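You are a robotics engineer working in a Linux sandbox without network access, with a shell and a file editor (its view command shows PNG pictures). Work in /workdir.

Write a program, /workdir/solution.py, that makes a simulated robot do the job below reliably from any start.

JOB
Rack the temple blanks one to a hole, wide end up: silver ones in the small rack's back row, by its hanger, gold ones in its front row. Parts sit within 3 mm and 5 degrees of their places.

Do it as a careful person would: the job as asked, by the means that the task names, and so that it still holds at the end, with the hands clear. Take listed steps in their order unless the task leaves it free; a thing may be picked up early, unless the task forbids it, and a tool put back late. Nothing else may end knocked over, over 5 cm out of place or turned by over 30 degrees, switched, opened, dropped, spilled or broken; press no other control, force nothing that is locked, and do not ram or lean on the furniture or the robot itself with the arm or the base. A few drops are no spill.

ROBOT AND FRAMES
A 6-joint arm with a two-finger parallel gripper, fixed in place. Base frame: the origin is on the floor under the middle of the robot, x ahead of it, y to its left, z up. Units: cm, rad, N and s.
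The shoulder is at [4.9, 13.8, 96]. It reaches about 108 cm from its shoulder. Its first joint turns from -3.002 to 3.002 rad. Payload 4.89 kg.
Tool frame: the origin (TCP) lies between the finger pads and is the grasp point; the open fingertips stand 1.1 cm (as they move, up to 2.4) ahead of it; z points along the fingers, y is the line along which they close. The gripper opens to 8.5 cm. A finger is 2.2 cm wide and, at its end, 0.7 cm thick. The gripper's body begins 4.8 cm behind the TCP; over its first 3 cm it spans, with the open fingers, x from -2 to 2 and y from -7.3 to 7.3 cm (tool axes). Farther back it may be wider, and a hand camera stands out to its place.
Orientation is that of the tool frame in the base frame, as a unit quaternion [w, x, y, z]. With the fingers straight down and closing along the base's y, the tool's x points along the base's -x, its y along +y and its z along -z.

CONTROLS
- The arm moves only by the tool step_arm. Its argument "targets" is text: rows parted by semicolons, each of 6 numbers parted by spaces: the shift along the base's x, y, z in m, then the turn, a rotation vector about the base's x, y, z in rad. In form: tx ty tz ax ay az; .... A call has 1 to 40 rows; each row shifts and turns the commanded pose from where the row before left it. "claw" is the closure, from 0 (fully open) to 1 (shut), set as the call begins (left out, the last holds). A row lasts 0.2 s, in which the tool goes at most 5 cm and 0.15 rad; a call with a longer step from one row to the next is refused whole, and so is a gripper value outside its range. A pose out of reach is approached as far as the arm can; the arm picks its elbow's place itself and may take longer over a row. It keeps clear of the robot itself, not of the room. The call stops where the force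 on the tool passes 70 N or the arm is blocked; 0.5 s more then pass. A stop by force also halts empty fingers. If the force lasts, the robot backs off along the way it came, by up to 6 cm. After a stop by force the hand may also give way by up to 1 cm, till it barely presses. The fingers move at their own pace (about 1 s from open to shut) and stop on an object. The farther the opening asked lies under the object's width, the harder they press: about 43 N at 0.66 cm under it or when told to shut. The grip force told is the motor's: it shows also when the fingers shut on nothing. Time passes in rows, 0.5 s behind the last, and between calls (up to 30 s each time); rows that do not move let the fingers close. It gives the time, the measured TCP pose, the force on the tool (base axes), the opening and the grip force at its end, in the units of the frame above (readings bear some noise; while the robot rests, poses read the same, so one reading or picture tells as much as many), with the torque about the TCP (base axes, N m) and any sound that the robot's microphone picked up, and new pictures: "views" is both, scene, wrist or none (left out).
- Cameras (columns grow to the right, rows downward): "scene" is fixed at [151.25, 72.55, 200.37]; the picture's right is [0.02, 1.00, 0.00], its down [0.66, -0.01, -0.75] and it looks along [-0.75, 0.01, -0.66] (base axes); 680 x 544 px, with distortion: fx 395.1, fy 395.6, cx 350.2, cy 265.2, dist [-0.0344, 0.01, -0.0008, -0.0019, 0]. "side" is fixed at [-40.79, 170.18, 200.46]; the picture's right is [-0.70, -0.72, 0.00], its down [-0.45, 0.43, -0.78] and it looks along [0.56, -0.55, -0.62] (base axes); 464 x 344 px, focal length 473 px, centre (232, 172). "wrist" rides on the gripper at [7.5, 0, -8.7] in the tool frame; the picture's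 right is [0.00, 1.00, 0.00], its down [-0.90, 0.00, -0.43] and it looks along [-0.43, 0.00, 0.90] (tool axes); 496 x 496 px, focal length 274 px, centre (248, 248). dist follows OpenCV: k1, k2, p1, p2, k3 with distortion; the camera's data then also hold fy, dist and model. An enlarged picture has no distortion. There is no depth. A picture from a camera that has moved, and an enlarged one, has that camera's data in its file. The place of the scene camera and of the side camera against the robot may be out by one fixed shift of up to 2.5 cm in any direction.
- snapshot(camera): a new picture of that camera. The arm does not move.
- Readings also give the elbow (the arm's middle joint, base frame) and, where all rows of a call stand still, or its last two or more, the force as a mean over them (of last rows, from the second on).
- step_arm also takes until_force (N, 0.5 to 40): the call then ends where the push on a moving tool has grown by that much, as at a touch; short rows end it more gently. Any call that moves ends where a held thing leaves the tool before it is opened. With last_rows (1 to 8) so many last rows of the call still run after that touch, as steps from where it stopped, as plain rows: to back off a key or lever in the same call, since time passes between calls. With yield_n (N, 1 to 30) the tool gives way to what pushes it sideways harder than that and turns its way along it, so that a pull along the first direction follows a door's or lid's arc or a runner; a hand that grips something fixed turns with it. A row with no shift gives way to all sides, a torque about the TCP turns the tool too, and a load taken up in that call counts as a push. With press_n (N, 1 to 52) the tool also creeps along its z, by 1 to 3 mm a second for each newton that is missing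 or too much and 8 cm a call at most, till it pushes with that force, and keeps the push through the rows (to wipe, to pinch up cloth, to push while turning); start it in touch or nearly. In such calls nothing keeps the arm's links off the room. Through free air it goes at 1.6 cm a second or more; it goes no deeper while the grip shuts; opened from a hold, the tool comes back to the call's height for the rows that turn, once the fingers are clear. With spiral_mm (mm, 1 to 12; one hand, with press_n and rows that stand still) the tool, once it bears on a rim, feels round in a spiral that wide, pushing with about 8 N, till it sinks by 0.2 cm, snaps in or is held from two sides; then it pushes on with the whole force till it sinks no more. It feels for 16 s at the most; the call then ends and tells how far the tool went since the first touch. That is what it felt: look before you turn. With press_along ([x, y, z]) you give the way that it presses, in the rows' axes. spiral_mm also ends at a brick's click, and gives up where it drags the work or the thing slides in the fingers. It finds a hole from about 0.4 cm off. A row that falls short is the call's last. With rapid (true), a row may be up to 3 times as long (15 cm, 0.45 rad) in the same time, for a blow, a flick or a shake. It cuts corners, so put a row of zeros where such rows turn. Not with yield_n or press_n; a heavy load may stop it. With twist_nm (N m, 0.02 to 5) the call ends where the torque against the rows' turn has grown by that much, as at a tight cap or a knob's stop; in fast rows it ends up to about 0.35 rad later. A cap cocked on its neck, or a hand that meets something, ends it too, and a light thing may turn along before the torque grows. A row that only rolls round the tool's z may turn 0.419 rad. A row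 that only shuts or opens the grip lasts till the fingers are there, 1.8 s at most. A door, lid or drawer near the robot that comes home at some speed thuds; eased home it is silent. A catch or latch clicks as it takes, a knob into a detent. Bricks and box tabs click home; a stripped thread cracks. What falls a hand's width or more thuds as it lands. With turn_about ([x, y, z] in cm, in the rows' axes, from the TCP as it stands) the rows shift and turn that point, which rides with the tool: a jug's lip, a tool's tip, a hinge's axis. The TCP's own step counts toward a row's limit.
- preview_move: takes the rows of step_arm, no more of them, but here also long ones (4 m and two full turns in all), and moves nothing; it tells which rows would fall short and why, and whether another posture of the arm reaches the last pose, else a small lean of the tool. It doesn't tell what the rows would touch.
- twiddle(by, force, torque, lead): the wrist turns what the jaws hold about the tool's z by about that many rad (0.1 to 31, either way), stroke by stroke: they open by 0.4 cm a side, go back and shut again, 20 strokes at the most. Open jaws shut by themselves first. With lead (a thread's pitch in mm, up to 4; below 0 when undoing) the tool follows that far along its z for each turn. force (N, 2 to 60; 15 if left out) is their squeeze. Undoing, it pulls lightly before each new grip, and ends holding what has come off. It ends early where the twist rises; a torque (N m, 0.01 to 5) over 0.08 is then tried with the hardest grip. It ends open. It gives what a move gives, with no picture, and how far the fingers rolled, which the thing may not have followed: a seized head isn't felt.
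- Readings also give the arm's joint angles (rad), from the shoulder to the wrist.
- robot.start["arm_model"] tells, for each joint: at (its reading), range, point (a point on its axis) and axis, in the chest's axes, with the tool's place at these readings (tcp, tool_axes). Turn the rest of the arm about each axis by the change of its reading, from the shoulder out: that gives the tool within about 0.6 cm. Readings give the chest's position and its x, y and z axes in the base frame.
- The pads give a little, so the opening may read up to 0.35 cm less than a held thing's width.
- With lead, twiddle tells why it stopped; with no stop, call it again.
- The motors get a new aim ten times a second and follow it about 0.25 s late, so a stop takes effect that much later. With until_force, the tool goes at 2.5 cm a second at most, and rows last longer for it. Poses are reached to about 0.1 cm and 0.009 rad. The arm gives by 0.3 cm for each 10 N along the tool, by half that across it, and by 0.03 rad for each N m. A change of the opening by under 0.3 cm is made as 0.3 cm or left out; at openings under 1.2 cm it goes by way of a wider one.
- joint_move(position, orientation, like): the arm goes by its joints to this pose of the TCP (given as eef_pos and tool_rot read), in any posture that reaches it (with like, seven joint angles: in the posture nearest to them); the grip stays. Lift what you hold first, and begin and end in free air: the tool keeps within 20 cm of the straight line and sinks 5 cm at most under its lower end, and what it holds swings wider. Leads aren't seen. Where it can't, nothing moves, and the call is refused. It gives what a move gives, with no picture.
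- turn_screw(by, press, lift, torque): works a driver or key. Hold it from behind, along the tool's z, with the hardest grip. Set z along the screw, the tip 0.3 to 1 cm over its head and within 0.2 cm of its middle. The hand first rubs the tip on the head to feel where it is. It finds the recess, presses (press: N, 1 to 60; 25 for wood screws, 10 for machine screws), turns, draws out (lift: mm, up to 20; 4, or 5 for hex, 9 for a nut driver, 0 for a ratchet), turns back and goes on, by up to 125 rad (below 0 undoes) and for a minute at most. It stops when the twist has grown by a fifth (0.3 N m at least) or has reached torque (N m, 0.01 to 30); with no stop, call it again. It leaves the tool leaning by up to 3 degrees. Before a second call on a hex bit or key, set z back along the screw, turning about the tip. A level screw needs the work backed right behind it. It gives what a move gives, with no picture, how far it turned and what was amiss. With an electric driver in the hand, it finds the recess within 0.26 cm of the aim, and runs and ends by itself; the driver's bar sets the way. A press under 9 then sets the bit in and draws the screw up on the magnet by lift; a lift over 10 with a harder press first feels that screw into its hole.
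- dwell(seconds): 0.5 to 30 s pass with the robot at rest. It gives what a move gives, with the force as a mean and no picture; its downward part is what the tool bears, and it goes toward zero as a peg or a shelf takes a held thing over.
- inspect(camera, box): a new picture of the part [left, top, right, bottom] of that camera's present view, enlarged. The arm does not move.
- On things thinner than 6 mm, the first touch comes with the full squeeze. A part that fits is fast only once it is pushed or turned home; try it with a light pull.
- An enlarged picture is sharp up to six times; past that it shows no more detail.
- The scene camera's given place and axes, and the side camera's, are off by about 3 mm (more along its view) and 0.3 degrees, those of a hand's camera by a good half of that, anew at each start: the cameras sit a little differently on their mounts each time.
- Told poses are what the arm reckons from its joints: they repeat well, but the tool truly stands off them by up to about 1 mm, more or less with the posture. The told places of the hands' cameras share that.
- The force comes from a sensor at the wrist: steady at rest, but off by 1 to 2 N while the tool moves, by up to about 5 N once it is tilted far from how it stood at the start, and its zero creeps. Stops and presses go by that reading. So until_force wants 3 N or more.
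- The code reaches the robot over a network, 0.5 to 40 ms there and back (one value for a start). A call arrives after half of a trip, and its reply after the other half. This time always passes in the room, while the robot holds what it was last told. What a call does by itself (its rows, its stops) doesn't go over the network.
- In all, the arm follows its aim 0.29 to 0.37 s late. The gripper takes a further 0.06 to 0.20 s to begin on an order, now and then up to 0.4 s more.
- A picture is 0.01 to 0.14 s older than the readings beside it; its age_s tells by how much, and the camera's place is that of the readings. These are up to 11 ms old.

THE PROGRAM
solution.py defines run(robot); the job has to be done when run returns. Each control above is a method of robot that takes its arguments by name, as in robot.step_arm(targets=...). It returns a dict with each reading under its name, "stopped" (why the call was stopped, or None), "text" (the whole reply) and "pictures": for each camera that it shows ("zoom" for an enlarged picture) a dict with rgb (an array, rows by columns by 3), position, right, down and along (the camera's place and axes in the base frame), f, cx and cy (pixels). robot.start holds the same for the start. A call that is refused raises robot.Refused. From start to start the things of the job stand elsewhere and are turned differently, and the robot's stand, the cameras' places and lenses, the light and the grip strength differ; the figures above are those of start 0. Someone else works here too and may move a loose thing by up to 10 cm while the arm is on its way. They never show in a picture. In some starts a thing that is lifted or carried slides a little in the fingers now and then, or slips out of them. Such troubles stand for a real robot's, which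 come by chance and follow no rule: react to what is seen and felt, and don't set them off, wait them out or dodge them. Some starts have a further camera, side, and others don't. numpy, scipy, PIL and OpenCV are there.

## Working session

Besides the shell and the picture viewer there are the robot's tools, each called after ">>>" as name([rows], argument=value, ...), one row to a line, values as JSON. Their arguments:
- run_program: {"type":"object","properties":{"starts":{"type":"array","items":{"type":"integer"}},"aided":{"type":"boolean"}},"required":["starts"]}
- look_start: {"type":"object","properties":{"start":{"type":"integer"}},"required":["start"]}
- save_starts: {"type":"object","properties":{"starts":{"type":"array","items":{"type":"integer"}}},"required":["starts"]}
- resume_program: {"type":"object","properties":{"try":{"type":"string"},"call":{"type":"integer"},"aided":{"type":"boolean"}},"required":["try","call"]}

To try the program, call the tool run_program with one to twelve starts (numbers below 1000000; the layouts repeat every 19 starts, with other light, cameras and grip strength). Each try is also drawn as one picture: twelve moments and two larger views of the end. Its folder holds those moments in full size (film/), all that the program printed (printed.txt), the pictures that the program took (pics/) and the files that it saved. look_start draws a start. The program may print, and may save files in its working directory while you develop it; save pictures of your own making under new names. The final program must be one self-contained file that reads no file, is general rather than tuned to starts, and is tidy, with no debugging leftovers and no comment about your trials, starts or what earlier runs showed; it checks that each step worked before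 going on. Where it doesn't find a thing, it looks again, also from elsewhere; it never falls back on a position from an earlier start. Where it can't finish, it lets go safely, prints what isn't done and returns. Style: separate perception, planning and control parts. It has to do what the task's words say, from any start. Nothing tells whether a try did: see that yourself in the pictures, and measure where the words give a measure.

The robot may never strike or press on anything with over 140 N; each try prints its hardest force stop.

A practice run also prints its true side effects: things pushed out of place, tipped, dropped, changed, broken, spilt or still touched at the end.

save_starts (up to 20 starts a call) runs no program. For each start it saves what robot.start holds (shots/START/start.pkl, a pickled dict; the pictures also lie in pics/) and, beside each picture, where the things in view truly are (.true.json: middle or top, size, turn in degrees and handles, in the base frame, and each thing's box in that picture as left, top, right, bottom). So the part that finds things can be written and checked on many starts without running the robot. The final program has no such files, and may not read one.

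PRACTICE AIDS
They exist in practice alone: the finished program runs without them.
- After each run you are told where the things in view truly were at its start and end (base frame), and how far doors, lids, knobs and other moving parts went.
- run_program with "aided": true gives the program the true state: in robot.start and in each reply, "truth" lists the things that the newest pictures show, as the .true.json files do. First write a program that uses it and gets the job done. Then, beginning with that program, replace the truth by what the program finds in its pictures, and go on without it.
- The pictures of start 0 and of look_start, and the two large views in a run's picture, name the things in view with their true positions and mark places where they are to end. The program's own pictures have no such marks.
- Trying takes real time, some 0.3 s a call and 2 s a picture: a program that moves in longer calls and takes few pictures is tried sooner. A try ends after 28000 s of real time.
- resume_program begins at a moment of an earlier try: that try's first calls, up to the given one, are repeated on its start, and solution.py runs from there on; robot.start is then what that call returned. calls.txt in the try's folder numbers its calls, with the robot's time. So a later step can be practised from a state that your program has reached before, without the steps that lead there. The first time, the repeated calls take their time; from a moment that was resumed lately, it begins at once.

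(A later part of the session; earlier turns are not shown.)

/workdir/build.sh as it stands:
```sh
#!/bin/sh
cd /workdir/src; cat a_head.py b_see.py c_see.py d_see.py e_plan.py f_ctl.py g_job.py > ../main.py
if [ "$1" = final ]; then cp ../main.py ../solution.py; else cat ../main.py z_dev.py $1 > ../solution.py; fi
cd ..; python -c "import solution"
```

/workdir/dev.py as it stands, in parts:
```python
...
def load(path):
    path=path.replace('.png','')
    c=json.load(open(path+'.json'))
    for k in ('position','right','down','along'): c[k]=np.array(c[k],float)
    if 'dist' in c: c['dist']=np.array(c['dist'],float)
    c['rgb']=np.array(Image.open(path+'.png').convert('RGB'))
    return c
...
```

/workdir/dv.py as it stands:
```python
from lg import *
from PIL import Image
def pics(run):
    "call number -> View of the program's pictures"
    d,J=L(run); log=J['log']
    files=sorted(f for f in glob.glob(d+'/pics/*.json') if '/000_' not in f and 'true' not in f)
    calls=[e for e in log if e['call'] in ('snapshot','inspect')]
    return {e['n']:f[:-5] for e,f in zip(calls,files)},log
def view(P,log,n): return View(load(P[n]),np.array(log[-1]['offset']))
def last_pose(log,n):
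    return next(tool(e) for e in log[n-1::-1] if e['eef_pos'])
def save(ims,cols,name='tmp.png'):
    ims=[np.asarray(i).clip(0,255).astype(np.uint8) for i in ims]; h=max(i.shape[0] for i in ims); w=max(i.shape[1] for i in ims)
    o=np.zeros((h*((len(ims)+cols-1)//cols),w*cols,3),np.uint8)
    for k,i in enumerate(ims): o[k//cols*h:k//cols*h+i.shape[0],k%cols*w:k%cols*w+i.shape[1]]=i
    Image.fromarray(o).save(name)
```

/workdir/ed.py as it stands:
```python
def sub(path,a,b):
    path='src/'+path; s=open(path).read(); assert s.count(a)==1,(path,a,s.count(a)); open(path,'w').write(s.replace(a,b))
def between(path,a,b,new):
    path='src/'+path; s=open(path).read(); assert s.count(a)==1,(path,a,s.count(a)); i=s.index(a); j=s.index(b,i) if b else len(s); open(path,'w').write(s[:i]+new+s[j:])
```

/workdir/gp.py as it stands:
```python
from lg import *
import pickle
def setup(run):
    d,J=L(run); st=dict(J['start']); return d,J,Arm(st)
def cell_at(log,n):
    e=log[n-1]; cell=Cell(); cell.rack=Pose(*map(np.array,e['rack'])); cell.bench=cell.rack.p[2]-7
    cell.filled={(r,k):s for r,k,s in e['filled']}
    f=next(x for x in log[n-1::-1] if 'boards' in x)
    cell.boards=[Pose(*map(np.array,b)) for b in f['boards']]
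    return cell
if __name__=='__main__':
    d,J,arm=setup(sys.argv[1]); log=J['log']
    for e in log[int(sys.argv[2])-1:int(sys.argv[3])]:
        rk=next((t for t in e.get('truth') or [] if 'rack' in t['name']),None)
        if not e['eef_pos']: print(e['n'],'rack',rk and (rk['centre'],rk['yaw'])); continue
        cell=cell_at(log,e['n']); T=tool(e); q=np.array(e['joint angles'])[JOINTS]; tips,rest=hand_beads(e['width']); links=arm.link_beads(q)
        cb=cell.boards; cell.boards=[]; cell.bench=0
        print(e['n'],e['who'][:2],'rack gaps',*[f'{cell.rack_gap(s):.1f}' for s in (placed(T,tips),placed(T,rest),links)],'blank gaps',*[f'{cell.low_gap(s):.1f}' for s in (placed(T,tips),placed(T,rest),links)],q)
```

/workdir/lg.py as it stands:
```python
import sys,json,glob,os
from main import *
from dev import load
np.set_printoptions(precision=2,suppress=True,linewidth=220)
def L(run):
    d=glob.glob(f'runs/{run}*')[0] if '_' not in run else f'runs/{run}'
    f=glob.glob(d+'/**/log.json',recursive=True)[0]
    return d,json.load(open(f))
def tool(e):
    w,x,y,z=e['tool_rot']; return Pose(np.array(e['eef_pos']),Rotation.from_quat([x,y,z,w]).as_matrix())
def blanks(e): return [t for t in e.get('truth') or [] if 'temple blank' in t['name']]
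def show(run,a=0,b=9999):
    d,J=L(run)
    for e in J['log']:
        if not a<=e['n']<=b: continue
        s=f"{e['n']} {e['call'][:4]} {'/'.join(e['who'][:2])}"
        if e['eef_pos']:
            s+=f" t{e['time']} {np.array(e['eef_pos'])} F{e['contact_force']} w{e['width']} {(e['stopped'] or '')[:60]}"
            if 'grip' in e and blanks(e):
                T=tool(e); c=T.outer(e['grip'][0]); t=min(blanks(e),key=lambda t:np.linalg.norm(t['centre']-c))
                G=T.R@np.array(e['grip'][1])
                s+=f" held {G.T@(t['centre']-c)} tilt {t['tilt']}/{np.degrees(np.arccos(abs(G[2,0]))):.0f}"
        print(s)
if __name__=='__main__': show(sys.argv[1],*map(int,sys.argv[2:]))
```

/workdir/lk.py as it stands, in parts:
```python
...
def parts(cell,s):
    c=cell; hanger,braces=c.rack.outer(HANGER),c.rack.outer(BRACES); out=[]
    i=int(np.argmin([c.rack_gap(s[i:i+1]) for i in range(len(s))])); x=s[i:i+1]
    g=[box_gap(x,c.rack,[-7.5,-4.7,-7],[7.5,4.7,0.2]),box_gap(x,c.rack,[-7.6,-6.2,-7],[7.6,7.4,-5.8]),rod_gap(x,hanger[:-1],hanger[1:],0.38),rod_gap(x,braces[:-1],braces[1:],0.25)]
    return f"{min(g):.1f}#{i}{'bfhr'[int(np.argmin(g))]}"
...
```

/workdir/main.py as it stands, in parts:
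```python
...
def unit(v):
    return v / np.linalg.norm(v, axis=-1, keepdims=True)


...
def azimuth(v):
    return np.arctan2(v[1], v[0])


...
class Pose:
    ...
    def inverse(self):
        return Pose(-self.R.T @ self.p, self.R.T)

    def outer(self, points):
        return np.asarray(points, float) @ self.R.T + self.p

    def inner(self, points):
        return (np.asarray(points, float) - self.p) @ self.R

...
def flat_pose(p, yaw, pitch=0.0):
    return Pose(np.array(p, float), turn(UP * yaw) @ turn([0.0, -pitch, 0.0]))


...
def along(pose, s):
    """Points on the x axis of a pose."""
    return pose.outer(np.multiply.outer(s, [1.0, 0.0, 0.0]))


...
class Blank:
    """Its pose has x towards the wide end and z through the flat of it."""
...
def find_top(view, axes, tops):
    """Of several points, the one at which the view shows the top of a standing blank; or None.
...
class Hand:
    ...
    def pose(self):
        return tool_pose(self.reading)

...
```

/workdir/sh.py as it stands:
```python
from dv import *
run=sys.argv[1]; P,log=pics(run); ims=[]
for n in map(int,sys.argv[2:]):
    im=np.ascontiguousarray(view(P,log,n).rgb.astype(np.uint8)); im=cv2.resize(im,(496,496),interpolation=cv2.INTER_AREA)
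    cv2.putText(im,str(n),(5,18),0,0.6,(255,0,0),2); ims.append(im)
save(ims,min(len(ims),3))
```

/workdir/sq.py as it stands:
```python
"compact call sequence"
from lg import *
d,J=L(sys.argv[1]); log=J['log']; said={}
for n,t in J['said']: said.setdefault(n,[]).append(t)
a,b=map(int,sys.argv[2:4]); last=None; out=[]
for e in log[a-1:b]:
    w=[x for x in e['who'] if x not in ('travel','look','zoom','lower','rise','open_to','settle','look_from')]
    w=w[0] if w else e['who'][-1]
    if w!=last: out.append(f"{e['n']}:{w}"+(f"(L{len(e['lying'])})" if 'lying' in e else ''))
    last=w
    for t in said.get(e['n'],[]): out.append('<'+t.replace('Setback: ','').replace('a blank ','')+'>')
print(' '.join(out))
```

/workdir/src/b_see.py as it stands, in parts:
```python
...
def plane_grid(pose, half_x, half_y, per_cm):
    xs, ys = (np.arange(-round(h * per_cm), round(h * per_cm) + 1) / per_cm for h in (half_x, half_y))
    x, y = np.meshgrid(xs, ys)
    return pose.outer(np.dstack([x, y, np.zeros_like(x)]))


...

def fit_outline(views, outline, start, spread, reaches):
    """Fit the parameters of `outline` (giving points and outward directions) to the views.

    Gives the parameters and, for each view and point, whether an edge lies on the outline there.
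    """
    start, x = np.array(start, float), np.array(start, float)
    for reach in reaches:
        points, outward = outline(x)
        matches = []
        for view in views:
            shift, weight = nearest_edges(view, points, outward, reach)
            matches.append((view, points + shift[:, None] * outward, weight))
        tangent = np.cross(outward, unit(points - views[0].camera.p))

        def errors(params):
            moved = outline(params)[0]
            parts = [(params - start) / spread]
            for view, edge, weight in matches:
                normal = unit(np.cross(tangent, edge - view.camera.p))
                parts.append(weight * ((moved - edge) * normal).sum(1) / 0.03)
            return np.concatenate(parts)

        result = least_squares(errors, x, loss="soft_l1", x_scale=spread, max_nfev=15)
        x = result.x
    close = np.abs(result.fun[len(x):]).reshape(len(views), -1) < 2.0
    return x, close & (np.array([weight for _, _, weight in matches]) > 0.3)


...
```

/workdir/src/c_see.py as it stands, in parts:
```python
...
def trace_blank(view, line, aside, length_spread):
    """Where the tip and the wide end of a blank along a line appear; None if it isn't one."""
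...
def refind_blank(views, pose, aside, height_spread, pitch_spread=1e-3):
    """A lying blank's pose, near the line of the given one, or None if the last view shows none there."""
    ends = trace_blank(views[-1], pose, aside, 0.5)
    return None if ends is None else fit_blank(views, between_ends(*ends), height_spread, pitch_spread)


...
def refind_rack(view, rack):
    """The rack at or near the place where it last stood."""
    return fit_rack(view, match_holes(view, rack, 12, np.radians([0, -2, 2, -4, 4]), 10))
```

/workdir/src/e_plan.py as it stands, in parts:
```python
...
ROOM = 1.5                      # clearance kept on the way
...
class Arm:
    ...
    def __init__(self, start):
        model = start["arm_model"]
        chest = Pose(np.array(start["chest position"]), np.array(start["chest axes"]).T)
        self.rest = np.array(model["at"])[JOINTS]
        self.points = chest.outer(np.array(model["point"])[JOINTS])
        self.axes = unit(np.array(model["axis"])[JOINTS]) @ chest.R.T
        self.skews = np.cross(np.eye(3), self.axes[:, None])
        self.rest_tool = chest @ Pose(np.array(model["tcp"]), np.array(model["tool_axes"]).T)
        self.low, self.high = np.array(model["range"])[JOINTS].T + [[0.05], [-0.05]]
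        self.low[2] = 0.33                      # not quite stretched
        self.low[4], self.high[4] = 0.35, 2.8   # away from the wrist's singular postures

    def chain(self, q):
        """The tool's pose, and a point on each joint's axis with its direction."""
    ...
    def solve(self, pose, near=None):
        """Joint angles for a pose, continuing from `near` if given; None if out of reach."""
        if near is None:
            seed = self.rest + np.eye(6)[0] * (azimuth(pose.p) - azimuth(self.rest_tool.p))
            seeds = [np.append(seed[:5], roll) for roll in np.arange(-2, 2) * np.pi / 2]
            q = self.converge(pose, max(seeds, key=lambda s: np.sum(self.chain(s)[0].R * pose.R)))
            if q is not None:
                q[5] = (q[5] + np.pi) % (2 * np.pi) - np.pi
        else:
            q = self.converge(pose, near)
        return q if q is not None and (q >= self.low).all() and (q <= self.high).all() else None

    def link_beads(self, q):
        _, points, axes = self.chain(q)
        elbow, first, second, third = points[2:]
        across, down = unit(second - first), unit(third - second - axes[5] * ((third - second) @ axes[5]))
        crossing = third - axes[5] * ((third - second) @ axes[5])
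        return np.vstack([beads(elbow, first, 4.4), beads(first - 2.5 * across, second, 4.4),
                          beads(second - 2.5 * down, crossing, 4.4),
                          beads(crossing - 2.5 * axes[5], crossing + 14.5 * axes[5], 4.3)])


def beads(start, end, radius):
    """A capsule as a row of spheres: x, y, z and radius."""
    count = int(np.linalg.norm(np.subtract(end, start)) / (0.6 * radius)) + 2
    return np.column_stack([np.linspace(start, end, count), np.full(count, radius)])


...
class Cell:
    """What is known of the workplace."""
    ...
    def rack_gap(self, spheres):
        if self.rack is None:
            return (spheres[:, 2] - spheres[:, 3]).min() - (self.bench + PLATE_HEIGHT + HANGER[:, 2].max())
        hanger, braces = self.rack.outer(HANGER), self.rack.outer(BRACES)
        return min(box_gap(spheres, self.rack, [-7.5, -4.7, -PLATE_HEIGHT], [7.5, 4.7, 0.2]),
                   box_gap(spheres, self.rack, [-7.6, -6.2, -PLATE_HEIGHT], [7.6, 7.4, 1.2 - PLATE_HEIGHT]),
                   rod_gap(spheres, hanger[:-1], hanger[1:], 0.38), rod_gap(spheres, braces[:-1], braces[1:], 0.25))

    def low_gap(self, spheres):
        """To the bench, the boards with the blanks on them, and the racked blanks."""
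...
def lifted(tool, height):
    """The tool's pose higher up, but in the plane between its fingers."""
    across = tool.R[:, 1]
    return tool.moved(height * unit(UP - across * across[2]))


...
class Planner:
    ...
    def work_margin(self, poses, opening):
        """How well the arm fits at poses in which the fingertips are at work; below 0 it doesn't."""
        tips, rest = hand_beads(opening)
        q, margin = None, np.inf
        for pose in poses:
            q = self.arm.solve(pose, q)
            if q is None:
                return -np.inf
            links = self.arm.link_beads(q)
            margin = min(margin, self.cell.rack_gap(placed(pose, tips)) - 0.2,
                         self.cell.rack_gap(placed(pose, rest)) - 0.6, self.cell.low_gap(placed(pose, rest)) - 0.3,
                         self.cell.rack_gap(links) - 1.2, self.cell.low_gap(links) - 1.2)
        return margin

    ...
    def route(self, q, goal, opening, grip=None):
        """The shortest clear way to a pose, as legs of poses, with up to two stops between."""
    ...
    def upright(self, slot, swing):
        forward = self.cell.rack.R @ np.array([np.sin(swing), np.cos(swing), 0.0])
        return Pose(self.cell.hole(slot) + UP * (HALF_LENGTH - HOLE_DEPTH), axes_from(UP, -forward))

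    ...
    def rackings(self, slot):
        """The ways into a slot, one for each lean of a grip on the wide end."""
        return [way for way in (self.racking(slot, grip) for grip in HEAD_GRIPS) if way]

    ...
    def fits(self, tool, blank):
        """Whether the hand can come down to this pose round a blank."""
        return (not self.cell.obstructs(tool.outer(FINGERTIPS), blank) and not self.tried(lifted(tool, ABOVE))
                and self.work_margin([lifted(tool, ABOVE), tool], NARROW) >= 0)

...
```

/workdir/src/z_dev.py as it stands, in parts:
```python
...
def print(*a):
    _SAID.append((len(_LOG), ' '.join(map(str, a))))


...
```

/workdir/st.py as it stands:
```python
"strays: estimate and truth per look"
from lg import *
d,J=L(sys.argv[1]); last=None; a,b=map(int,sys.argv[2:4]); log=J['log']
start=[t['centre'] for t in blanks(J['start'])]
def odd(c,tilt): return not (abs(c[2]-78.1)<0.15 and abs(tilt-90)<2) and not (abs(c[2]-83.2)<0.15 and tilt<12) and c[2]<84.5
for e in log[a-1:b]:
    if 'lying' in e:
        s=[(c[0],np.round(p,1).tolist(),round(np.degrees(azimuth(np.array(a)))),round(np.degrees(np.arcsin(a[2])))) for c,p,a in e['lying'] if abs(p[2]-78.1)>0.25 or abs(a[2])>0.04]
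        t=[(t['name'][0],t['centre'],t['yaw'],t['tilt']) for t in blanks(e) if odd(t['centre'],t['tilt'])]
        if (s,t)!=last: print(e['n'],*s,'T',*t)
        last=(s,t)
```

```bash
cd /workdir; python lg.py 012_start41 256 304 | grep -E "pick" | grep step | cut -c1-130; python lg.py 012_start41 452 457 | cut -c1-130; python sq.py 012_start41 472 500;  python st.py 012_start41 473 510; python sh.py 012_start41 253 257 279 460 466 477
```

```text
256 step travel/pick t486.1 [33.55 72.99 83.18] F[0.3, 0.5, 1.0] w1.48 
258 step lower/pick t489.3 [33.56 72.97 79.18] F[0.2, 0.6, 1.7] w1.48 stopped in row 13: the force on the tool changed by as much 
259 step open_to/pick t490.5 [33.58 72.97 79.37] F[0.1, -0.1, 4.0] w0.0 
260 step open_to/pick t491.8 [33.58 72.98 79.4 ] F[-0.5, -0.3, 5.4] w1.44 
261 step pick/move_one t493.2 [33.55 72.97 83.15] F[0.0, 0.2, -0.3] w1.48 
267 step travel/pick t505.3 [33.31 72.26 83.25] F[-0.2, 0.2, 1.0] w1.48 
269 step lower/pick t508.4 [33.06 72.26 79.21] F[-0.1, 0.0, 1.4] w1.48 stopped in row 13: the force on the tool changed by as much
270 step lower/pick t509.5 [33.06 72.26 79.21] F[-0.3, -0.1, 1.3] w1.48 stopped in row 3: the force on the tool changed by as much
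271 step open_to/pick t510.4 [33.06 72.27 79.21] F[-0.3, 0.0, 1.1] w1.48 
272 step pick/move_one t511.8 [33.1  72.31 83.14] F[-0.5, 0.4, -0.1] w1.48 
278 step travel/pick t522.2 [33.23 72.31 83.3 ] F[-0.4, 0.3, 0.5] w1.48 
280 step lower/pick t525.4 [33.21 72.27 79.21] F[-0.2, 0.1, 1.5] w1.48 stopped in row 13: the force on the tool changed by as much
281 step open_to/pick t526.9 [33.22 72.28 79.34] F[-0.1, 0.5, 3.9] w0.0 
282 step open_to/pick t528.1 [33.22 72.25 79.21] F[-0.3, 0.4, 0.8] w1.48 
283 step pick/move_one t529.4 [33.2  72.25 83.19] F[-0.4, 0.3, -0.1] w1.48 
289 step travel/pick t541.1 [33.42 72.02 83.42] F[-0.8, 0.2, 1.0] w1.48 
291 step lower/pick t544.3 [33.4  71.98 79.36] F[-0.6, -0.2, 1.7] w1.48 stopped in row 13: the force on the tool changed by as muc
292 step lower/pick t545.4 [33.39 71.99 79.36] F[-0.4, 0.2, 1.2] w1.48 stopped in row 3: the force on the tool changed by as much 
293 step open_to/pick t546.2 [33.4  71.99 79.36] F[-0.4, 0.0, 1.1] w1.48 
294 step pick/move_one t547.7 [33.42 72.02 83.31] F[-0.6, -0.2, 0.1] w1.48 
300 step travel/pick t559.3 [32.79 72.45 83.49] F[0.2, 0.5, 1.1] w1.48 
302 step lower/pick t562.4 [32.85 72.36 79.29] F[0.4, 0.6, 2.0] w1.48 stopped in row 12: the force on the tool changed by as much 
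303 step open_to/pick t563.6 [32.85 72.35 79.31] F[0.1, 0.2, 1.4] w0.43 
304 step rise/pick t565.1 [32.85 72.31 83.27] F[0.4, 0.4, 0.2] w0.43  held [ 0.02 -0.04 -0.02] tilt 90/89
452 step travel/nudge t844.6 [47.33 51.49 82.49] F[0.0, 0.4, 0.2] w1.37 
453 step open_to/nudge t845.9 [47.32 51.5  82.49] F[0.0, 0.4, 0.1] w0.0 
454 step lower/nudge t848.8 [47.4  51.57 78.87] F[0.1, 0.0, 1.2] w0.0 stopped in row 12: the force on the tool changed by as much 
455 step nudge/work_on t850.2 [46.41 51.57 78.87] F[0.4, -0.1, -0.2] w0.0 
456 step rise/nudge t851.7 [46.39 51.54 82.85] F[0.4, 0.3, -0.6] w0.0 
457 step open_to/nudge t853.0 [46.39 51.54 82.85] F[0.2, 0.3, -0.7] w1.48 
472:nudge 473:scan 476:place_stray 488:pick 489:confirm(L1) 490:pick 493:lay 497:pick 498:confirm(L1) 499:pick
474 ('g', [47.1, 50.2, 74.6], -98, 3) T ('g', [47.6, 50.7, 76.1], -11.0, 90)
489 ('g', [47.5, 50.7, 76.3], -101, 1) T ('g', [47.6, 50.7, 76.1], -11.0, 90)
498 T
```

View /workdir/tmp.png

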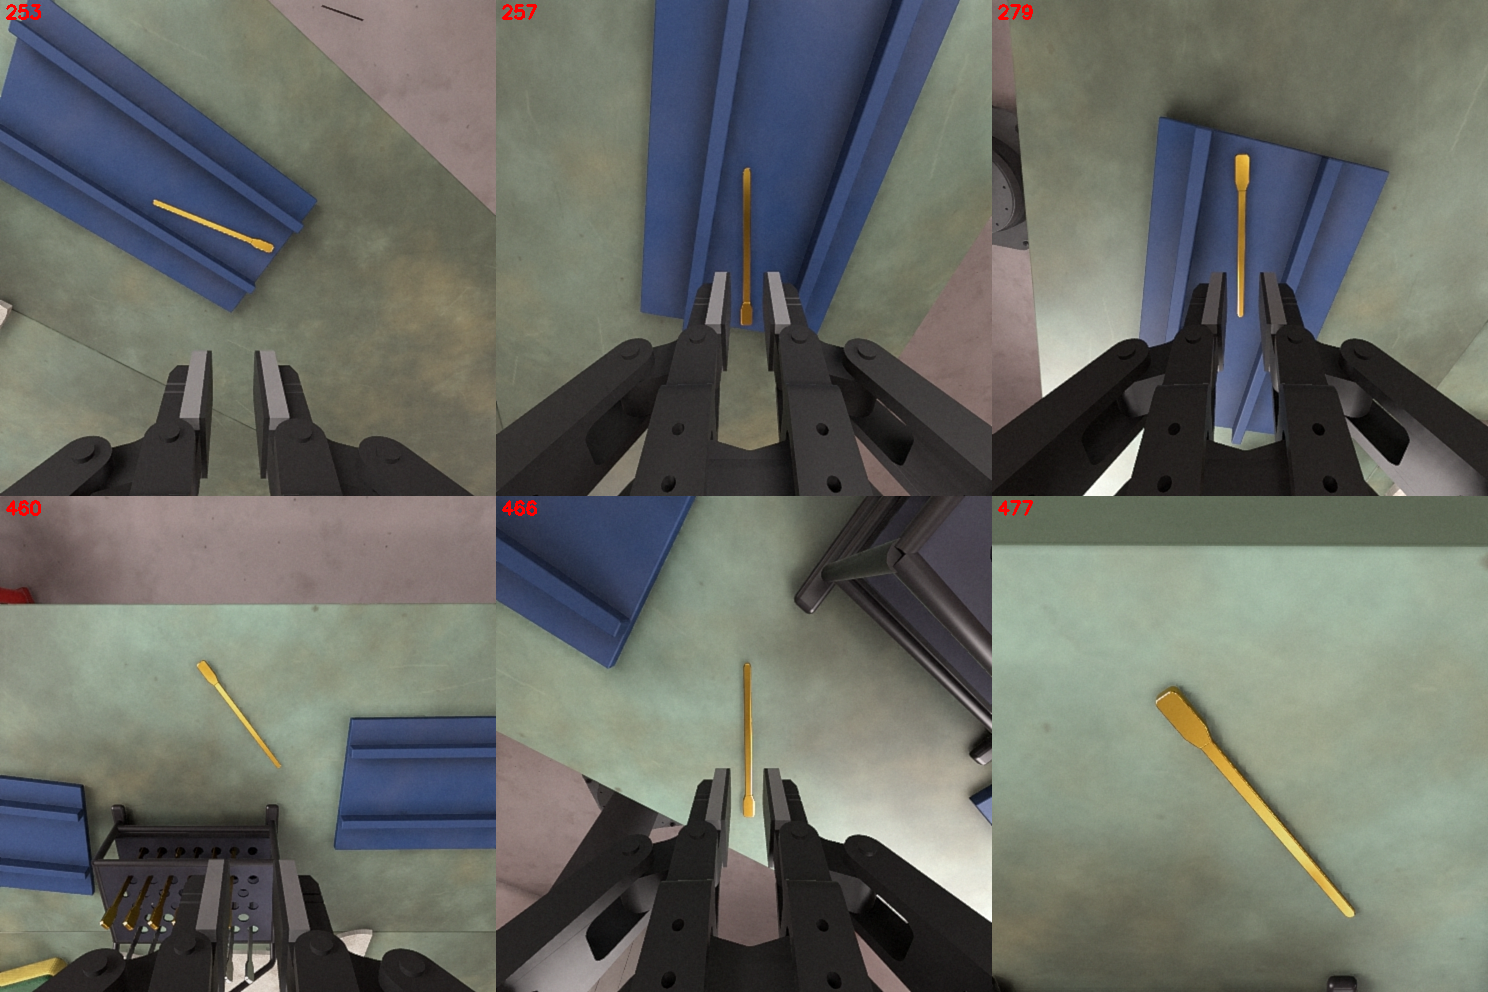

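```bash
cd /workdir; cat > shl.py <<'E'
from lg import *
for p in sorted(sum([glob.glob(f'runs/{r}*') for r in sys.argv[1:]],[])):
    run=os.path.basename(p); d,J=L(run); log=J['log']
    for i,e in enumerate(log[:-2]):
        f=log[i+1]
        if e['who'][:2]==['lower','pick'] and f['who'][0]=='open_to' and f['kw']['claw']==1:
            T=tool(e); tip=T.outer([0,0,2.35]); look=next(x for x in log[i::-1] if x['call']=='snapshot')
            if not blanks(look): continue
            t=min(blanks(look),key=lambda t:np.linalg.norm(t['centre']-tip))
            if abs(t['centre'][2]-78.1)<0.15 and abs(t['tilt']-90)<2: continue
            low=T.outer([[x,y,2.35] for x in (-1.1,1.1) for y in (-1.45,1.45)])[:,2].min()
            off=T.R.T@(t['centre']-tip)
            print(run[1:3],run[-2:],e['n'],f"z {t['centre'][2]} tilt {t['tilt']} lean {np.degrees(np.arcsin(T.R[2,0])):.0f} roll {np.degrees(np.arcsin(T.R[2,1])):.0f} low {low:.2f} off {off[0]:.1f} {off[1]:.2f} touch {bool(e['stopped'])} Fz {e['contact_force'][2]}>{f['contact_force'][2]} dz {f['eef_pos'][2]-e['eef_pos'][2]:.2f} w {f['width']}")
E
python shl.py 008 009 010 011 012
```

```text
11 26 38 z 78.2 tilt 92 lean 25 roll -0 low 77.35 off 4.2 -0.02 touch False Fz 1.5>1.6 dz 0.00 w 0.75
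11 29 302 z 76.1 tilt 90 lean 2 roll 0 low 76.07 off 0.5 0.06 touch True Fz 0.3>-0.3 dz 0.00 w 0.41
11 29 582 z 77.6 tilt 107 lean 4 roll -0 low 76.86 off -0.7 0.11 touch True Fz 0.3>0.1 dz 0.00 w 0.44
11 34 303 z 76.6 tilt 95 lean -16 roll 0 low 76.12 off -0.3 -0.10 touch False Fz 1.5>1.9 dz 0.01 w 0.45
11 34 485 z 77.8 tilt 109 lean -1 roll -11 low 76.69 off 0.8 0.01 touch False Fz 1.1>1.4 dz 0.05 w 0.45
12 38 211 z 78.4 tilt 93 lean -12 roll -0 low 78.07 off 0.6 -0.01 touch True Fz 0.2>-0.2 dz 0.00 w 0.19
12 38 243 z 78.4 tilt 93 lean -8 roll 0 low 78.23 off -0.5 -0.00 touch False Fz 2.3>3.4 dz 0.03 w 0.19
12 38 275 z 78.3 tilt 93 lean -12 roll -0 low 78.15 off 0.4 0.24 touch False Fz -0.1>0.2 dz 0.00 w 0.19
12 38 305 z 78.2 tilt 94 lean -6 roll -0 low 78.23 off -0.4 -0.03 touch True Fz 1.4>0.3 dz 0.03 w 0.42
12 41 258 z 76.9 tilt 90 lean -1 roll -0 low 76.81 off -0.3 -0.05 touch True Fz 1.7>4.0 dz 0.19 w 0.0
12 41 280 z 76.9 tilt 90 lean 1 roll 0 low 76.84 off 0.5 0.05 touch True Fz 1.5>3.9 dz 0.13 w 0.0
12 41 302 z 76.9 tilt 90 lean -8 roll 0 low 76.80 off 0.5 0.09 touch True Fz 2.0>1.4 dz 0.02 w 0.43
12 41 490 z 76.1 tilt 90 lean 2 roll 0 low 76.03 off 0.4 -0.01 touch True Fz 0.9>0.3 dz 0.00 w 0.4
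12 43 227 z 78.0 tilt 101 lean 1 roll -0 low 78.07 off -0.5 0.25 touch True Fz 0.6>0.1 dz 0.00 w 0.43
12 43 487 z 76.1 tilt 90 lean -9 roll 0 low 76.08 off -0.7 0.09 touch True Fz 0.6>0.3 dz 0.00 w 0.4
12 46 117 z 76.6 tilt 84 lean -4 roll -0 low 76.07 off -0.7 0.04 touch True Fz 0.6>0.1 dz -0.01 w 0.4
```

```bash
cd /workdir; cat > t_r49.py <<'E'
from gp import *
d,J,arm=setup('012_start49'); log=J['log']; e=log[180]; cell=cell_at(log,181); pl=Planner(arm,cell)
f=log[182]; cell.lying=[Blank(flat_pose(p,azimuth(np.array(a))),c) for c,p,a in f['lying']]
q=np.array(e['joint angles'])[JOINTS]; print(q,e['eef_pos'],e['width']); b=cell.lying[-1]; print(b.pose.p,np.degrees(azimuth(b.pose.R[:,0])))
rk=pl.rackings((0,6))
for w in rk:
    g=lifted(b.pose@w.grip.inverse(),ABOVE); end=arm.solve(g)
    print(pl.fits(b.pose@w.grip.inverse(),b),end,pl.route(q,g,1.48) is not None)
for n in (182,187,191): print(n,log[n-1]['eef_pos'],np.array(log[n-1]['joint angles'])[JOINTS])
print(arm.low,arm.high)
E
python t_r49.py; python - <<'E'
from dv import *
P,log=pics('012_start41'); v=view(P,log,466); c,p,a=log[465]['lying'][0]; a=np.array(a); pose=flat_pose(p,azimuth(a),np.arcsin(a[2]))
ends=trace_blank(v,pose,0.5,0.5); print(ends,np.linalg.norm(ends[1]-ends[0])); print(refind_blank([v],pose,0.5,0.15).p)
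E
```

```text
[ 0.8   0.98  0.9   1.87  1.57 -3.01] [53.52, 68.76, 83.61] 1.47
[53.19 68.49 78.1 ] -141.20886163070625
True [ 0.84  0.73  1.56  2.73  1.64 -3.  ] False
True [ 0.84  0.73  1.6   2.81  1.65 -3.  ] False
True [ 0.83  0.74  1.52  2.64  1.63 -3.  ] False
True [ 0.84  0.74  1.63  2.9   1.66 -3.  ] False
True [ 0.83  0.74  1.48  2.55  1.62 -3.  ] False
True [ 0.85  0.75  1.67  3.02  1.67 -3.  ] False
182 [53.62, 68.78, 83.63] [0.8  0.98 0.9  1.87 1.57 0.13]
187 [54.11, 67.94, 83.78] [0.8  0.96 0.93 1.89 1.58 0.13]
191 [49.44, 64.31, 83.75] [ 0.82  0.73  1.57  2.73  1.64 -3.  ]
[-2.92 -1.61  0.33 -1.1   0.35 -3.  ] [2.92 1.9  2.81 4.71 2.8  3.  ]
[[47.95 55.81 76.  ]
 [46.45 45.64 76.53]] 10.299999999999999
[47.14 50.18 74.57]
```

```bash
cd /workdir; cat > dr2.py <<'E'
from lg import *
for p in sorted(sum([glob.glob(f'runs/{r}*') for r in sys.argv[1:]],[])):
    run=os.path.basename(p); d,J=L(run); log=J['log']; t0=None
    for i,e in enumerate(log):
        if e['who'][:2]==['open_to','pick'] and e['kw']['claw']==1: t0=e['time']
        if 'grip' in e and e['eef_pos'] and e['who'][0]!='open_to' and e['width']<0.3:
            rack=Pose(*map(np.array,e['rack'])); G=tool(e)@Pose(*map(np.array,e['grip']))
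            odd=None
            for f in log[i:i+25]:
                c=[t for t in blanks(f) if not (abs(t['centre'][2]-83.2)<0.15 and t['tilt']<12) and np.linalg.norm(t['centre']-G.p)<30 and not any(np.linalg.norm(np.subtract(t['centre'],l[1]))<0.5 for l in next(x for x in log[i::-1] if 'lying' in x)['lying'])]
                if c and not f['eef_pos']: odd=min(c,key=lambda t:np.linalg.norm(t['centre']-G.p)); break
            print(run[1:3],run[-2:],e['n'],'/'.join(e['who'][:2]),f"after {e['time']-t0:.1f}s at",rack.inner(G.p).round(0),'->',odd and (rack.inner(odd['centre']).round(1),odd['tilt']))
E
python dr2.py 008 011 012
```

```text
Traceback (most recent call last):
  File "/workdir/dr2.py", line 10, in <module>
    c=[t for t in blanks(f) if not (abs(t['centre'][2]-83.2)<0.15 and t['tilt']<12) and np.linalg.norm(t['centre']-G.p)<30 and not any(np.linalg.norm(np.subtract(t['centre'],l[1]))<0.5 for l in next(x for x in log[i::-1] if 'lying' in x)['lying'])]
                                                                                                                                                                                                  ~~~~^^^^^^^^^^^^^^^^^^^^^^^^^^^^^^^^^^^^^^^
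StopIteration
```

```bash
cd /workdir; python dr2.py 011 012
```

```text
11 27 15 rise/pick after 1.3s at [-32. -10.  -1.] -> (array([-31.8, -11.5,  -4.9]), 90)
11 27 72 rise/pick after 1.6s at [-32. -12.  -1.] -> None
11 27 144 rise/pick after 1.2s at [-24.  -8.  -1.] -> (array([-1.8, -1.4,  6.9]), 3)
11 28 72 travel/insert after 5.6s at [-3. -1.  7.] -> (array([ -7.1, -14. ,  -6.9]), 90)
11 29 44 travel/insert after 3.1s at [-14.  -9.   2.] -> (array([-16.5,  -1.9,  -5.9]), 102)
11 29 147 rise/pick after 1.4s at [15. -0. -1.] -> (array([-4.9, -1.2,  7. ]), 3)
11 29 291 travel/insert after 4.0s at [ 5. -8.  4.] -> (array([  6.2, -10.9,  -7. ]), 90)
11 29 564 travel/insert after 3.6s at [13. -6.  3.] -> (array([16.1, -5.1, -5.5]), 107)
11 31 190 travel/insert after 4.3s at [  3. -11.   6.] -> (array([ 13.4, -10.8,  -5. ]), 87)
11 31 388 rise/pick after 1.4s at [-23.  -8.  -1.] -> (array([-4.8, -1.4,  6.9]), 3)
11 32 253 rise/pick after 1.4s at [-15.  -4.  -1.] -> (array([-14.5,  -4.8,  -4.9]), 90)
11 34 256 travel/insert after 4.0s at [  6. -12.   5.] -> (array([ 8.3, -8.9, -6.4]), 95)
11 34 268 travel/insert after 3.1s at [16. -9.  2.] -> (array([19.3, -8.1, -4.8]), 92)
11 34 446 travel/insert after 3.1s at [ 13. -13.   6.] -> (array([15. , -8.4, -4.9]), 90)
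11 34 536 travel/insert after 3.2s at [ 16. -11.   2.] -> (array([ 18.7, -12.3,  -4.8]), 104)
12 38 195 lower/let_go after 22.2s at [-36.  -0.  -9.] -> (array([-33.2,  -1.1,  -4.8]), 93)
12 40 243 lower/lay after 9.7s at [26. -9. -4.] -> (array([26.7, -9.4, -4.9]), 90)
12 41 249 travel/lay after 5.6s at [-31.  -9.  -1.] -> (array([-30.4,  -7.6,  -6.1]), 90)
12 41 384 travel/insert after 7.3s at [-7. -7.  7.] -> (array([ -4.2, -13.3,  -6.9]), 89)
12 42 70 rise/pick after 1.5s at [-21.  -5.  -1.] -> (array([-3.2, -1.3,  7.2]), 2)
12 42 218 rise/pick after 1.6s at [14. -8. -1.] -> (array([ 1.5, -5.2,  7.2]), 19)
12 42 347 rise/pick after 1.3s at [33. -9. -1.] -> (array([ 33.2, -10.6,  -4.9]), 90)
12 42 359 rise/pick after 1.6s at [33. -9. -1.] -> (array([ 33.2, -10.6,  -4.9]), 90)
12 43 38 rise/pick after 1.4s at [-16.  -5.  -1.] -> (array([-16.6,  -4.8,  -4.9]), 90)
12 43 218 travel/insert after 3.9s at [-16.  -7.   3.] -> (array([-21.8,  -1.9,  -5. ]), 101)
12 43 230 travel/lay after 3.4s at [-24.  -5.  -1.] -> (array([-22.4,  -3. ,  -4.9]), 90)
12 43 320 travel/insert after 3.4s at [ 14. -14.   3.] -> (array([ 17.2, -19. ,  -6.9]), 90)
12 46 53 lower/set_down after 12.4s at [5. 3. 2.] -> None
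12 46 102 lower/let_go after 21.8s at [-32. -13.  -8.] -> (array([-29.6,  -9.7,  -5. ]), 90)
12 48 180 travel/put_down after 11.1s at [10. -7.  4.] -> (array([ 1.9, -7.5, -7. ]), 90)
```

```bash
cd /workdir; python - <<'E'
from ed import *
# A
between('e_plan.py','    def link_beads(self, q):','def beads(','''    def link_beads(self, q):
        """Spheres round the forearm and the wrist, whose housings stand out beyond the joints."""
        _, points, axes = self.chain(q)
        second, third = points[4:]
        crossing = third - axes[5] * ((third - second) @ axes[5])
        joints = [*points[2:5], crossing, crossing + 12 * axes[5]]
        return np.vstack([beads(a - 2.5 * unit(b - a), b + 2.5 * unit(b - a), 4.4) for a, b in zip(joints, joints[1:])])


''')
sub('e_plan.py','self.cell.rack_gap(links) - 1.2, self.cell.low_gap(links) - 1.2)','self.cell.rack_gap(links) - ROOM, self.cell.low_gap(links) - ROOM)')
# G
sub('e_plan.py','''.T + [[0.05], [-0.05]]
        self.low[2] = 0.33                      # not quite stretched
        self.low[4], self.high[4] = 0.35, 2.8   # away from the wrist's singular postures
''','''.T + [[0.02], [-0.02]]
        self.low[2] = 0.28                      # not quite stretched
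        self.low[4], self.high[4] = 0.3, 2.85   # away from the wrist's singular postures
''')
sub('e_plan.py','''        return q if q is not None and (q >= self.low).all() and (q <= self.high).all() else None
''','''        spare = 0.05 if near is None else 0.0
        return q if q is not None and (q >= self.low + spare).all() and (q <= self.high - spare).all() else None
''')
# F
sub('b_see.py','''                parts.append(weight * ((moved - edge) * normal).sum(1) / 0.03)
''','''                parts.append(softened(weight * ((moved - edge) * normal).sum(1) / 0.03))
''')
sub('b_see.py','least_squares(errors, x, loss="soft_l1", x_scale=spread, max_nfev=15)','least_squares(errors, x, x_scale=spread, max_nfev=15)')
sub('b_see.py','.reshape(len(views), -1) < 2.0','.reshape(len(views), -1) < softened(2.0)')
sub('b_see.py','def fit_outline(','''def softened(errors):
    """Errors whose squares grow only linearly beyond 1, so that outliers count for little."""
    return errors * np.sqrt(2 / (1 + np.hypot(1, errors)))


def fit_outline(''')
E
./build.sh; cat t_cf.py; python t_cf.py 012_start41 | tail -5; (python t_plan.py 0 1 2 3 4 5 6 7 8 9 > p1.txt 2>&1 &  python t_plan.py 10 11 12 13 14 15 16 17 18 > p2.txt 2>&1; wait); cat p1.txt p2.txt
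```

```text
from dv import *
E=[]; ims=[]; rng=np.random.default_rng(0)
for p in sorted(sum([glob.glob(f'runs/{r}*') for r in sys.argv[1:]],[])):
    run=os.path.basename(p); P,log=pics(run); seen=set()
    for n in P:
        if log[n-1]['who'][:2]!=['look','confirm']: continue
        nx=next((e for e in log[n:n+6] if 'grip' in e),None)
        if nx is None or nx['who'][0]!='rise': continue
        G=tool(log[nx['n']-2])@Pose(*map(np.array,nx['grip'])); key=tuple((G.p/1.5).round())+(G.R[0,0]>0,)
        if key in seen: continue
        seen.add(key); v=view(P,log,n); G=flat_pose(G.p,azimuth(G.R[:,0]),np.arcsin(G.R[2,0]))
        r=refind_blank([v],G@flat_pose([rng.normal()*0.3,rng.normal()*0.15,0],rng.normal()*0.015),0.5,0.15)
        x=np.full(4,9.) if r is None else np.append(G.inner(r.p),r.R[:,0]@G.R[:,0]); E.append(x)
        if (abs(x[:3]).max()>0.3 or x[3]<0.999) and len(ims)<32:
            im=np.ascontiguousarray(v.colours(plane_grid(G,8,1.5,22)).astype(np.uint8)); cv2.putText(im,f'{run[-2:]} {n} {x}',(0,10),0,0.4,(255,0,0),1); ims.append(im)
E=np.array(E); print(len(E),(E[:,0]==9).sum(),(E[:,3]<0).sum(),np.percentile(E[E[:,0]<9],[1,5,25,50,75,95,99],axis=0).T)
if ims: save(ims,4)
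29 0 0 [[-0.01 -0.01 -0.   -0.    0.    0.    0.03]
 [-0.06 -0.05 -0.02  0.01  0.04  0.08  0.11]
 [-0.18 -0.02 -0.01 -0.   -0.    0.    0.01]
 [ 1.    1.    1.    1.    1.    1.    1.  ]]
0 14 14 ...... s5 s6 s6 s6 s6 s6 s6 s6 s6 s6 s6 s6 s6 s6 20 [ 1.   -8.88] -14.0
1 14 14 ...... s5 s6 s6 s6 s6 s6 s6 s6 s6 s6 shr6 s6 s6 s6 23 [ 1.21 -7.01] -11.0
2 14 14 ...... 5 6 6 6 s6 s6 s6 6 6 6 6 6 s6 s6 7 [  1.47 -10.05] -13.0
3 14 14 ...... 5 s6 s6 s6 s6 s6 s6 6 6 s6 s6 s6 s6 s6 18 [ 1.2  -9.19] -14.0
4 11 5 ...... s5 s6 s6 s6 s6 s6 X s6 s6 s6 s6 s6 X X 26 [ 1.55 -9.54] -13.0
5 14 14 ...... s5 s6 s6 s6 s6 s6 s6 s6 s6 s6 s6 s6 s6 s6 25 [ 1.07 -8.93] -13.0
6 14 14 ...... 5 6 6 6 s6 s6 s6 6 6 6 6 6 s6 s6 10 [ 1.79 -9.02] -14.0
7 14 14 ...... 5 6 6 6 6 s6 s6 6 6 6 6 6 6 6 5 [ 1.88 -9.04] -16.0
8 14 14 ...... s5 s6 s6 s6 s6 s6 s6 s6 s6 s6 s6 s6 s6 s6 22 [  1.07 -10.54] -15.0
9 14 14 ...... 5 6 6 6 6 6 6 6 6 6 6 s6 s6 s6 6 [ 1.65 -9.73] -14.0
10 14 14 ...... 5 6 6 6 s6 s6 s6 6 6 6 s6 s6 s6 s6 10 [ 1.24 -7.47] -15.0
11 11 6 ...... s5 s6 s6 s6 s6 s6 X s6 s6 s6 s6 s6 X X 23 [ 1.45 -7.5 ] -12.0
12 14 14 ...... 5 6 6 6 6 s6 s6 6 6 6 6 6 6 s6 6 [  1.88 -10.2 ] -13.0
13 14 14 ...... 5 6 6 6 s6 s6 s6 6 6 6 s6 s6 s6 s6 8 [ 1.43 -8.5 ] -14.0
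14 14 14 ...... 5 6 6 6 6 s6 s6 6 6 6 6 6 s6 s6 6 [ 2.   -8.74] -14.0
15 14 14 ...... 5 6 6 6 6 6 s6 6 6 6 6 6 s6 s6 5 [  1.65 -10.28] -17.0
16 14 14 ...... 5 6 6 6 6 6 6 6 6 6 6 6 6 6 4 [  2.14 -10.55] -14.0
17 14 14 ...... s5 s6 s6 s6 s6 s6 s6 s6 s6 s6 s6 s6 s6 s6 21 [ 1.14 -8.85] -15.0
18 14 14 ...... 5 6 6 6 6 6 6 6 6 6 6 6 s6 s6 6 [ 2.12 -9.96] -16.0
```

```bash
cd /workdir; cat > t_all.py <<'E'
from dv import *
import pickle
S=[]
for p in sorted(glob.glob('runs/012*')):
    run=os.path.basename(p); P,log=pics(run)
    for n in P:
        e=log[n-1]
        if e['who'][:3]==['zoom','look_at_tops','check_seat']:
            v=view(P,log,n); cell=Cell(); cell.rack=refind_rack(v,Pose(*map(np.array,e['rack'])))
            if cell.rack is None: print('no rack',run,n); continue
            pl=Planner(None,cell); v.rgb=v.rgb.astype(np.uint8); items=[]
            for r,k,sw in e['filled']:
                up=pl.upright((r,k),sw); t=min(blanks(e),key=lambda t:np.linalg.norm(t['centre']-up.p))
                items.append((r,k,up,up.inner(t['centre']),t['tilt']))
            S.append((run[-2:],n,v,items))
pickle.dump(S,open('all012.pkl','wb')); print(len(S))
E
python t_all.py; cat > t_all2.py <<'E'
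from dv import *
import pickle
S=pickle.load(open('all012.pkl','rb')); R=[]
for run,n,v,items in S:
    v.rgb=v.rgb.astype(np.float32); r0,k0=items[-1][:2]
    for r,k,up,o,tilt in items:
        tops=plane_grid(flat_pose(along(up,HALF_LENGTH),0),1.4,1.4,25).reshape(-1,3); l=up.inner(tops)[:,1:]
        good=(np.linalg.norm(l,axis=1)<0.72)&(abs(l[:,1])<0.5)
        a,sa=find_top(v,up.R,tops[good]); b,sb=find_top(v,up.R,tops[(np.linalg.norm(l,axis=1)<1.4)&~good])
        R.append((int(run),n,r,k,k-k0 if r==r0 else 9,tilt,sa,sb,*up.inner(a)[1:],*up.inner(b)[1:],*o[1:]))
R=np.array(R); np.save('all2.npy',R)
for r in (4,0):
  for d in (0,1,2,3,4,5,6,9):
    m=(R[:,2]==r)&(R[:,4]==d)&(R[:,5]<5)
    if m.any(): print(r,d,m.sum(),'score',np.percentile(R[m,6],[0,5,50]),'edge',np.percentile(R[m,8],[0,5,50,95,100]),'flat',np.percentile(R[m,9],[0,5,50,95,100]))
for x in R[(R[:,5]>=5)&(R[:,4]<9)]: print(x)
E
python t_all2.py
```

```text
175
4 0 84 score [0.89 0.97 1.02] edge [-0.5  -0.49 -0.44 -0.36 -0.31] flat [-0.31 -0.2   0.03  0.2   0.43]
4 1 74 score [0.36 0.85 0.95] edge [-0.55 -0.51 -0.44 -0.35  0.11] flat [-0.44 -0.23  0.02  0.2   0.28]
4 2 61 score [0.56 0.82 0.91] edge [-0.52 -0.51 -0.42 -0.34  0.03] flat [-0.48 -0.32  0.01  0.18  0.24]
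4 3 49 score [0.54 0.77 0.86] edge [-0.54 -0.51 -0.42 -0.33  0.23] flat [-0.47 -0.28  0.07  0.23  0.24]
4 4 38 score [0.34 0.74 0.86] edge [-0.58 -0.5  -0.41 -0.26  0.11] flat [-0.47 -0.36  0.03  0.24  0.24]
4 5 25 score [0.5  0.7  0.83] edge [-0.54 -0.51 -0.41 -0.04  0.1 ] flat [-0.43 -0.4  -0.    0.2   0.25]
4 6 12 score [0.7  0.76 0.85] edge [-0.58 -0.55 -0.45  0.1   0.15] flat [-0.48 -0.47 -0.05  0.16  0.18]
4 9 607 score [0.28 0.87 0.99] edge [-0.61 -0.53 -0.45 -0.03  0.16] flat [-0.49 -0.44  0.03  0.24  0.39]
0 0 84 score [0.78 0.86 1.01] edge [-0.67 -0.56 -0.45 -0.38 -0.35] flat [-0.11  0.    0.12  0.21  0.4 ]
0 1 74 score [0.67 0.8  0.91] edge [-0.59 -0.56 -0.49 -0.39 -0.32] flat [-0.12 -0.05  0.08  0.19  0.43]
0 2 61 score [0.61 0.7  0.85] edge [-0.66 -0.57 -0.5  -0.34  0.27] flat [-0.18 -0.13  0.07  0.26  0.43]
0 3 48 score [0.58 0.62 0.82] edge [-0.63 -0.59 -0.49 -0.38 -0.38] flat [-0.38 -0.21  0.08  0.19  0.42]
0 4 35 score [0.58 0.64 0.79] edge [-0.63 -0.55 -0.5  -0.38 -0.36] flat [-0.26 -0.17  0.04  0.2   0.35]
0 5 24 score [0.53 0.7  0.82] edge [-0.59 -0.57 -0.48 -0.36 -0.35] flat [-0.32 -0.24  0.02  0.16  0.4 ]
0 6 13 score [0.82 0.83 0.85] edge [-0.55 -0.54 -0.47 -0.38 -0.36] flat [-0.26 -0.25 -0.08  0.15  0.18]
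[ 38.   120.     4.     2.     0.     8.     0.09   1.04   0.47  -0.36  -0.13   1.03  -0.03   0.48]
[ 38.   381.     0.     5.     0.     8.     0.17   1.06  -0.59  -0.34  -0.18   1.27  -0.05   0.56]
[ 39.   287.     0.     3.     0.     7.     0.3    1.02   0.2   -0.41  -0.14   1.19   0.14   0.48]
[ 42.   157.     4.     1.     0.     9.     0.48   0.99   0.23  -0.34  -0.04   1.36  -0.05   0.5 ]
[ 42.   273.     0.     5.     0.     9.     0.26   1.01  -0.46  -0.16  -0.11   1.36  -0.06   0.51]
[ 44.   167.     4.     3.     3.     6.     0.35   0.59  -0.56   0.43   0.22   0.7    0.19   0.46]
[ 44.   167.     4.     2.     2.    10.     0.5    0.91  -0.72  -0.07   0.07   1.37   0.04   0.52]
[ 45.   329.     0.     0.     0.     5.     0.6    0.98  -0.03  -0.49  -0.09  -0.63  -0.02  -0.27]
[ 45.   352.     0.     1.     1.     6.     0.33   1.06  -0.54   0.07   0.38   1.29  -0.09  -0.31]
[ 48.   219.     0.     5.     1.    10.     0.85   1.06   0.57  -0.04  -0.15  -0.91  -0.01  -0.33]
[ 48.   219.     0.     4.     0.     9.     0.31   0.94   0.48  -0.5   -0.23   1.26  -0.02   0.41]
[ 48.   242.     0.     6.     2.     5.     0.85   0.93   0.66   0.21   0.74   0.22  -0.01  -0.35]
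[ 48.   242.     0.     5.     1.    10.     0.5    0.93  -0.35   0.48  -0.18  -1.03  -0.01  -0.32]
[ 48.   265.     0.     6.     3.     5.     0.8    0.97  -0.67  -0.13  -0.01  -0.77   0.    -0.28]
[ 48.   265.     0.     5.     2.    10.     0.48   0.89  -0.36   0.23  -0.15  -0.91   0.02  -0.35]
[ 48.   289.     0.     6.     4.     5.     0.77   0.94  -0.66   0.11  -0.01  -0.77   0.02  -0.29]
[ 48.   289.     0.     5.     3.    10.     0.44   0.97  -0.4    0.23   0.38   1.34   0.04  -0.36]
[ 48.   312.     0.     6.     5.     5.     0.47   0.91   0.63  -0.16  -0.01  -0.77   0.03  -0.29]
[ 48.   312.     0.     5.     4.    10.     0.37   0.82   0.21   0.23   0.44   1.19   0.05  -0.36]
```

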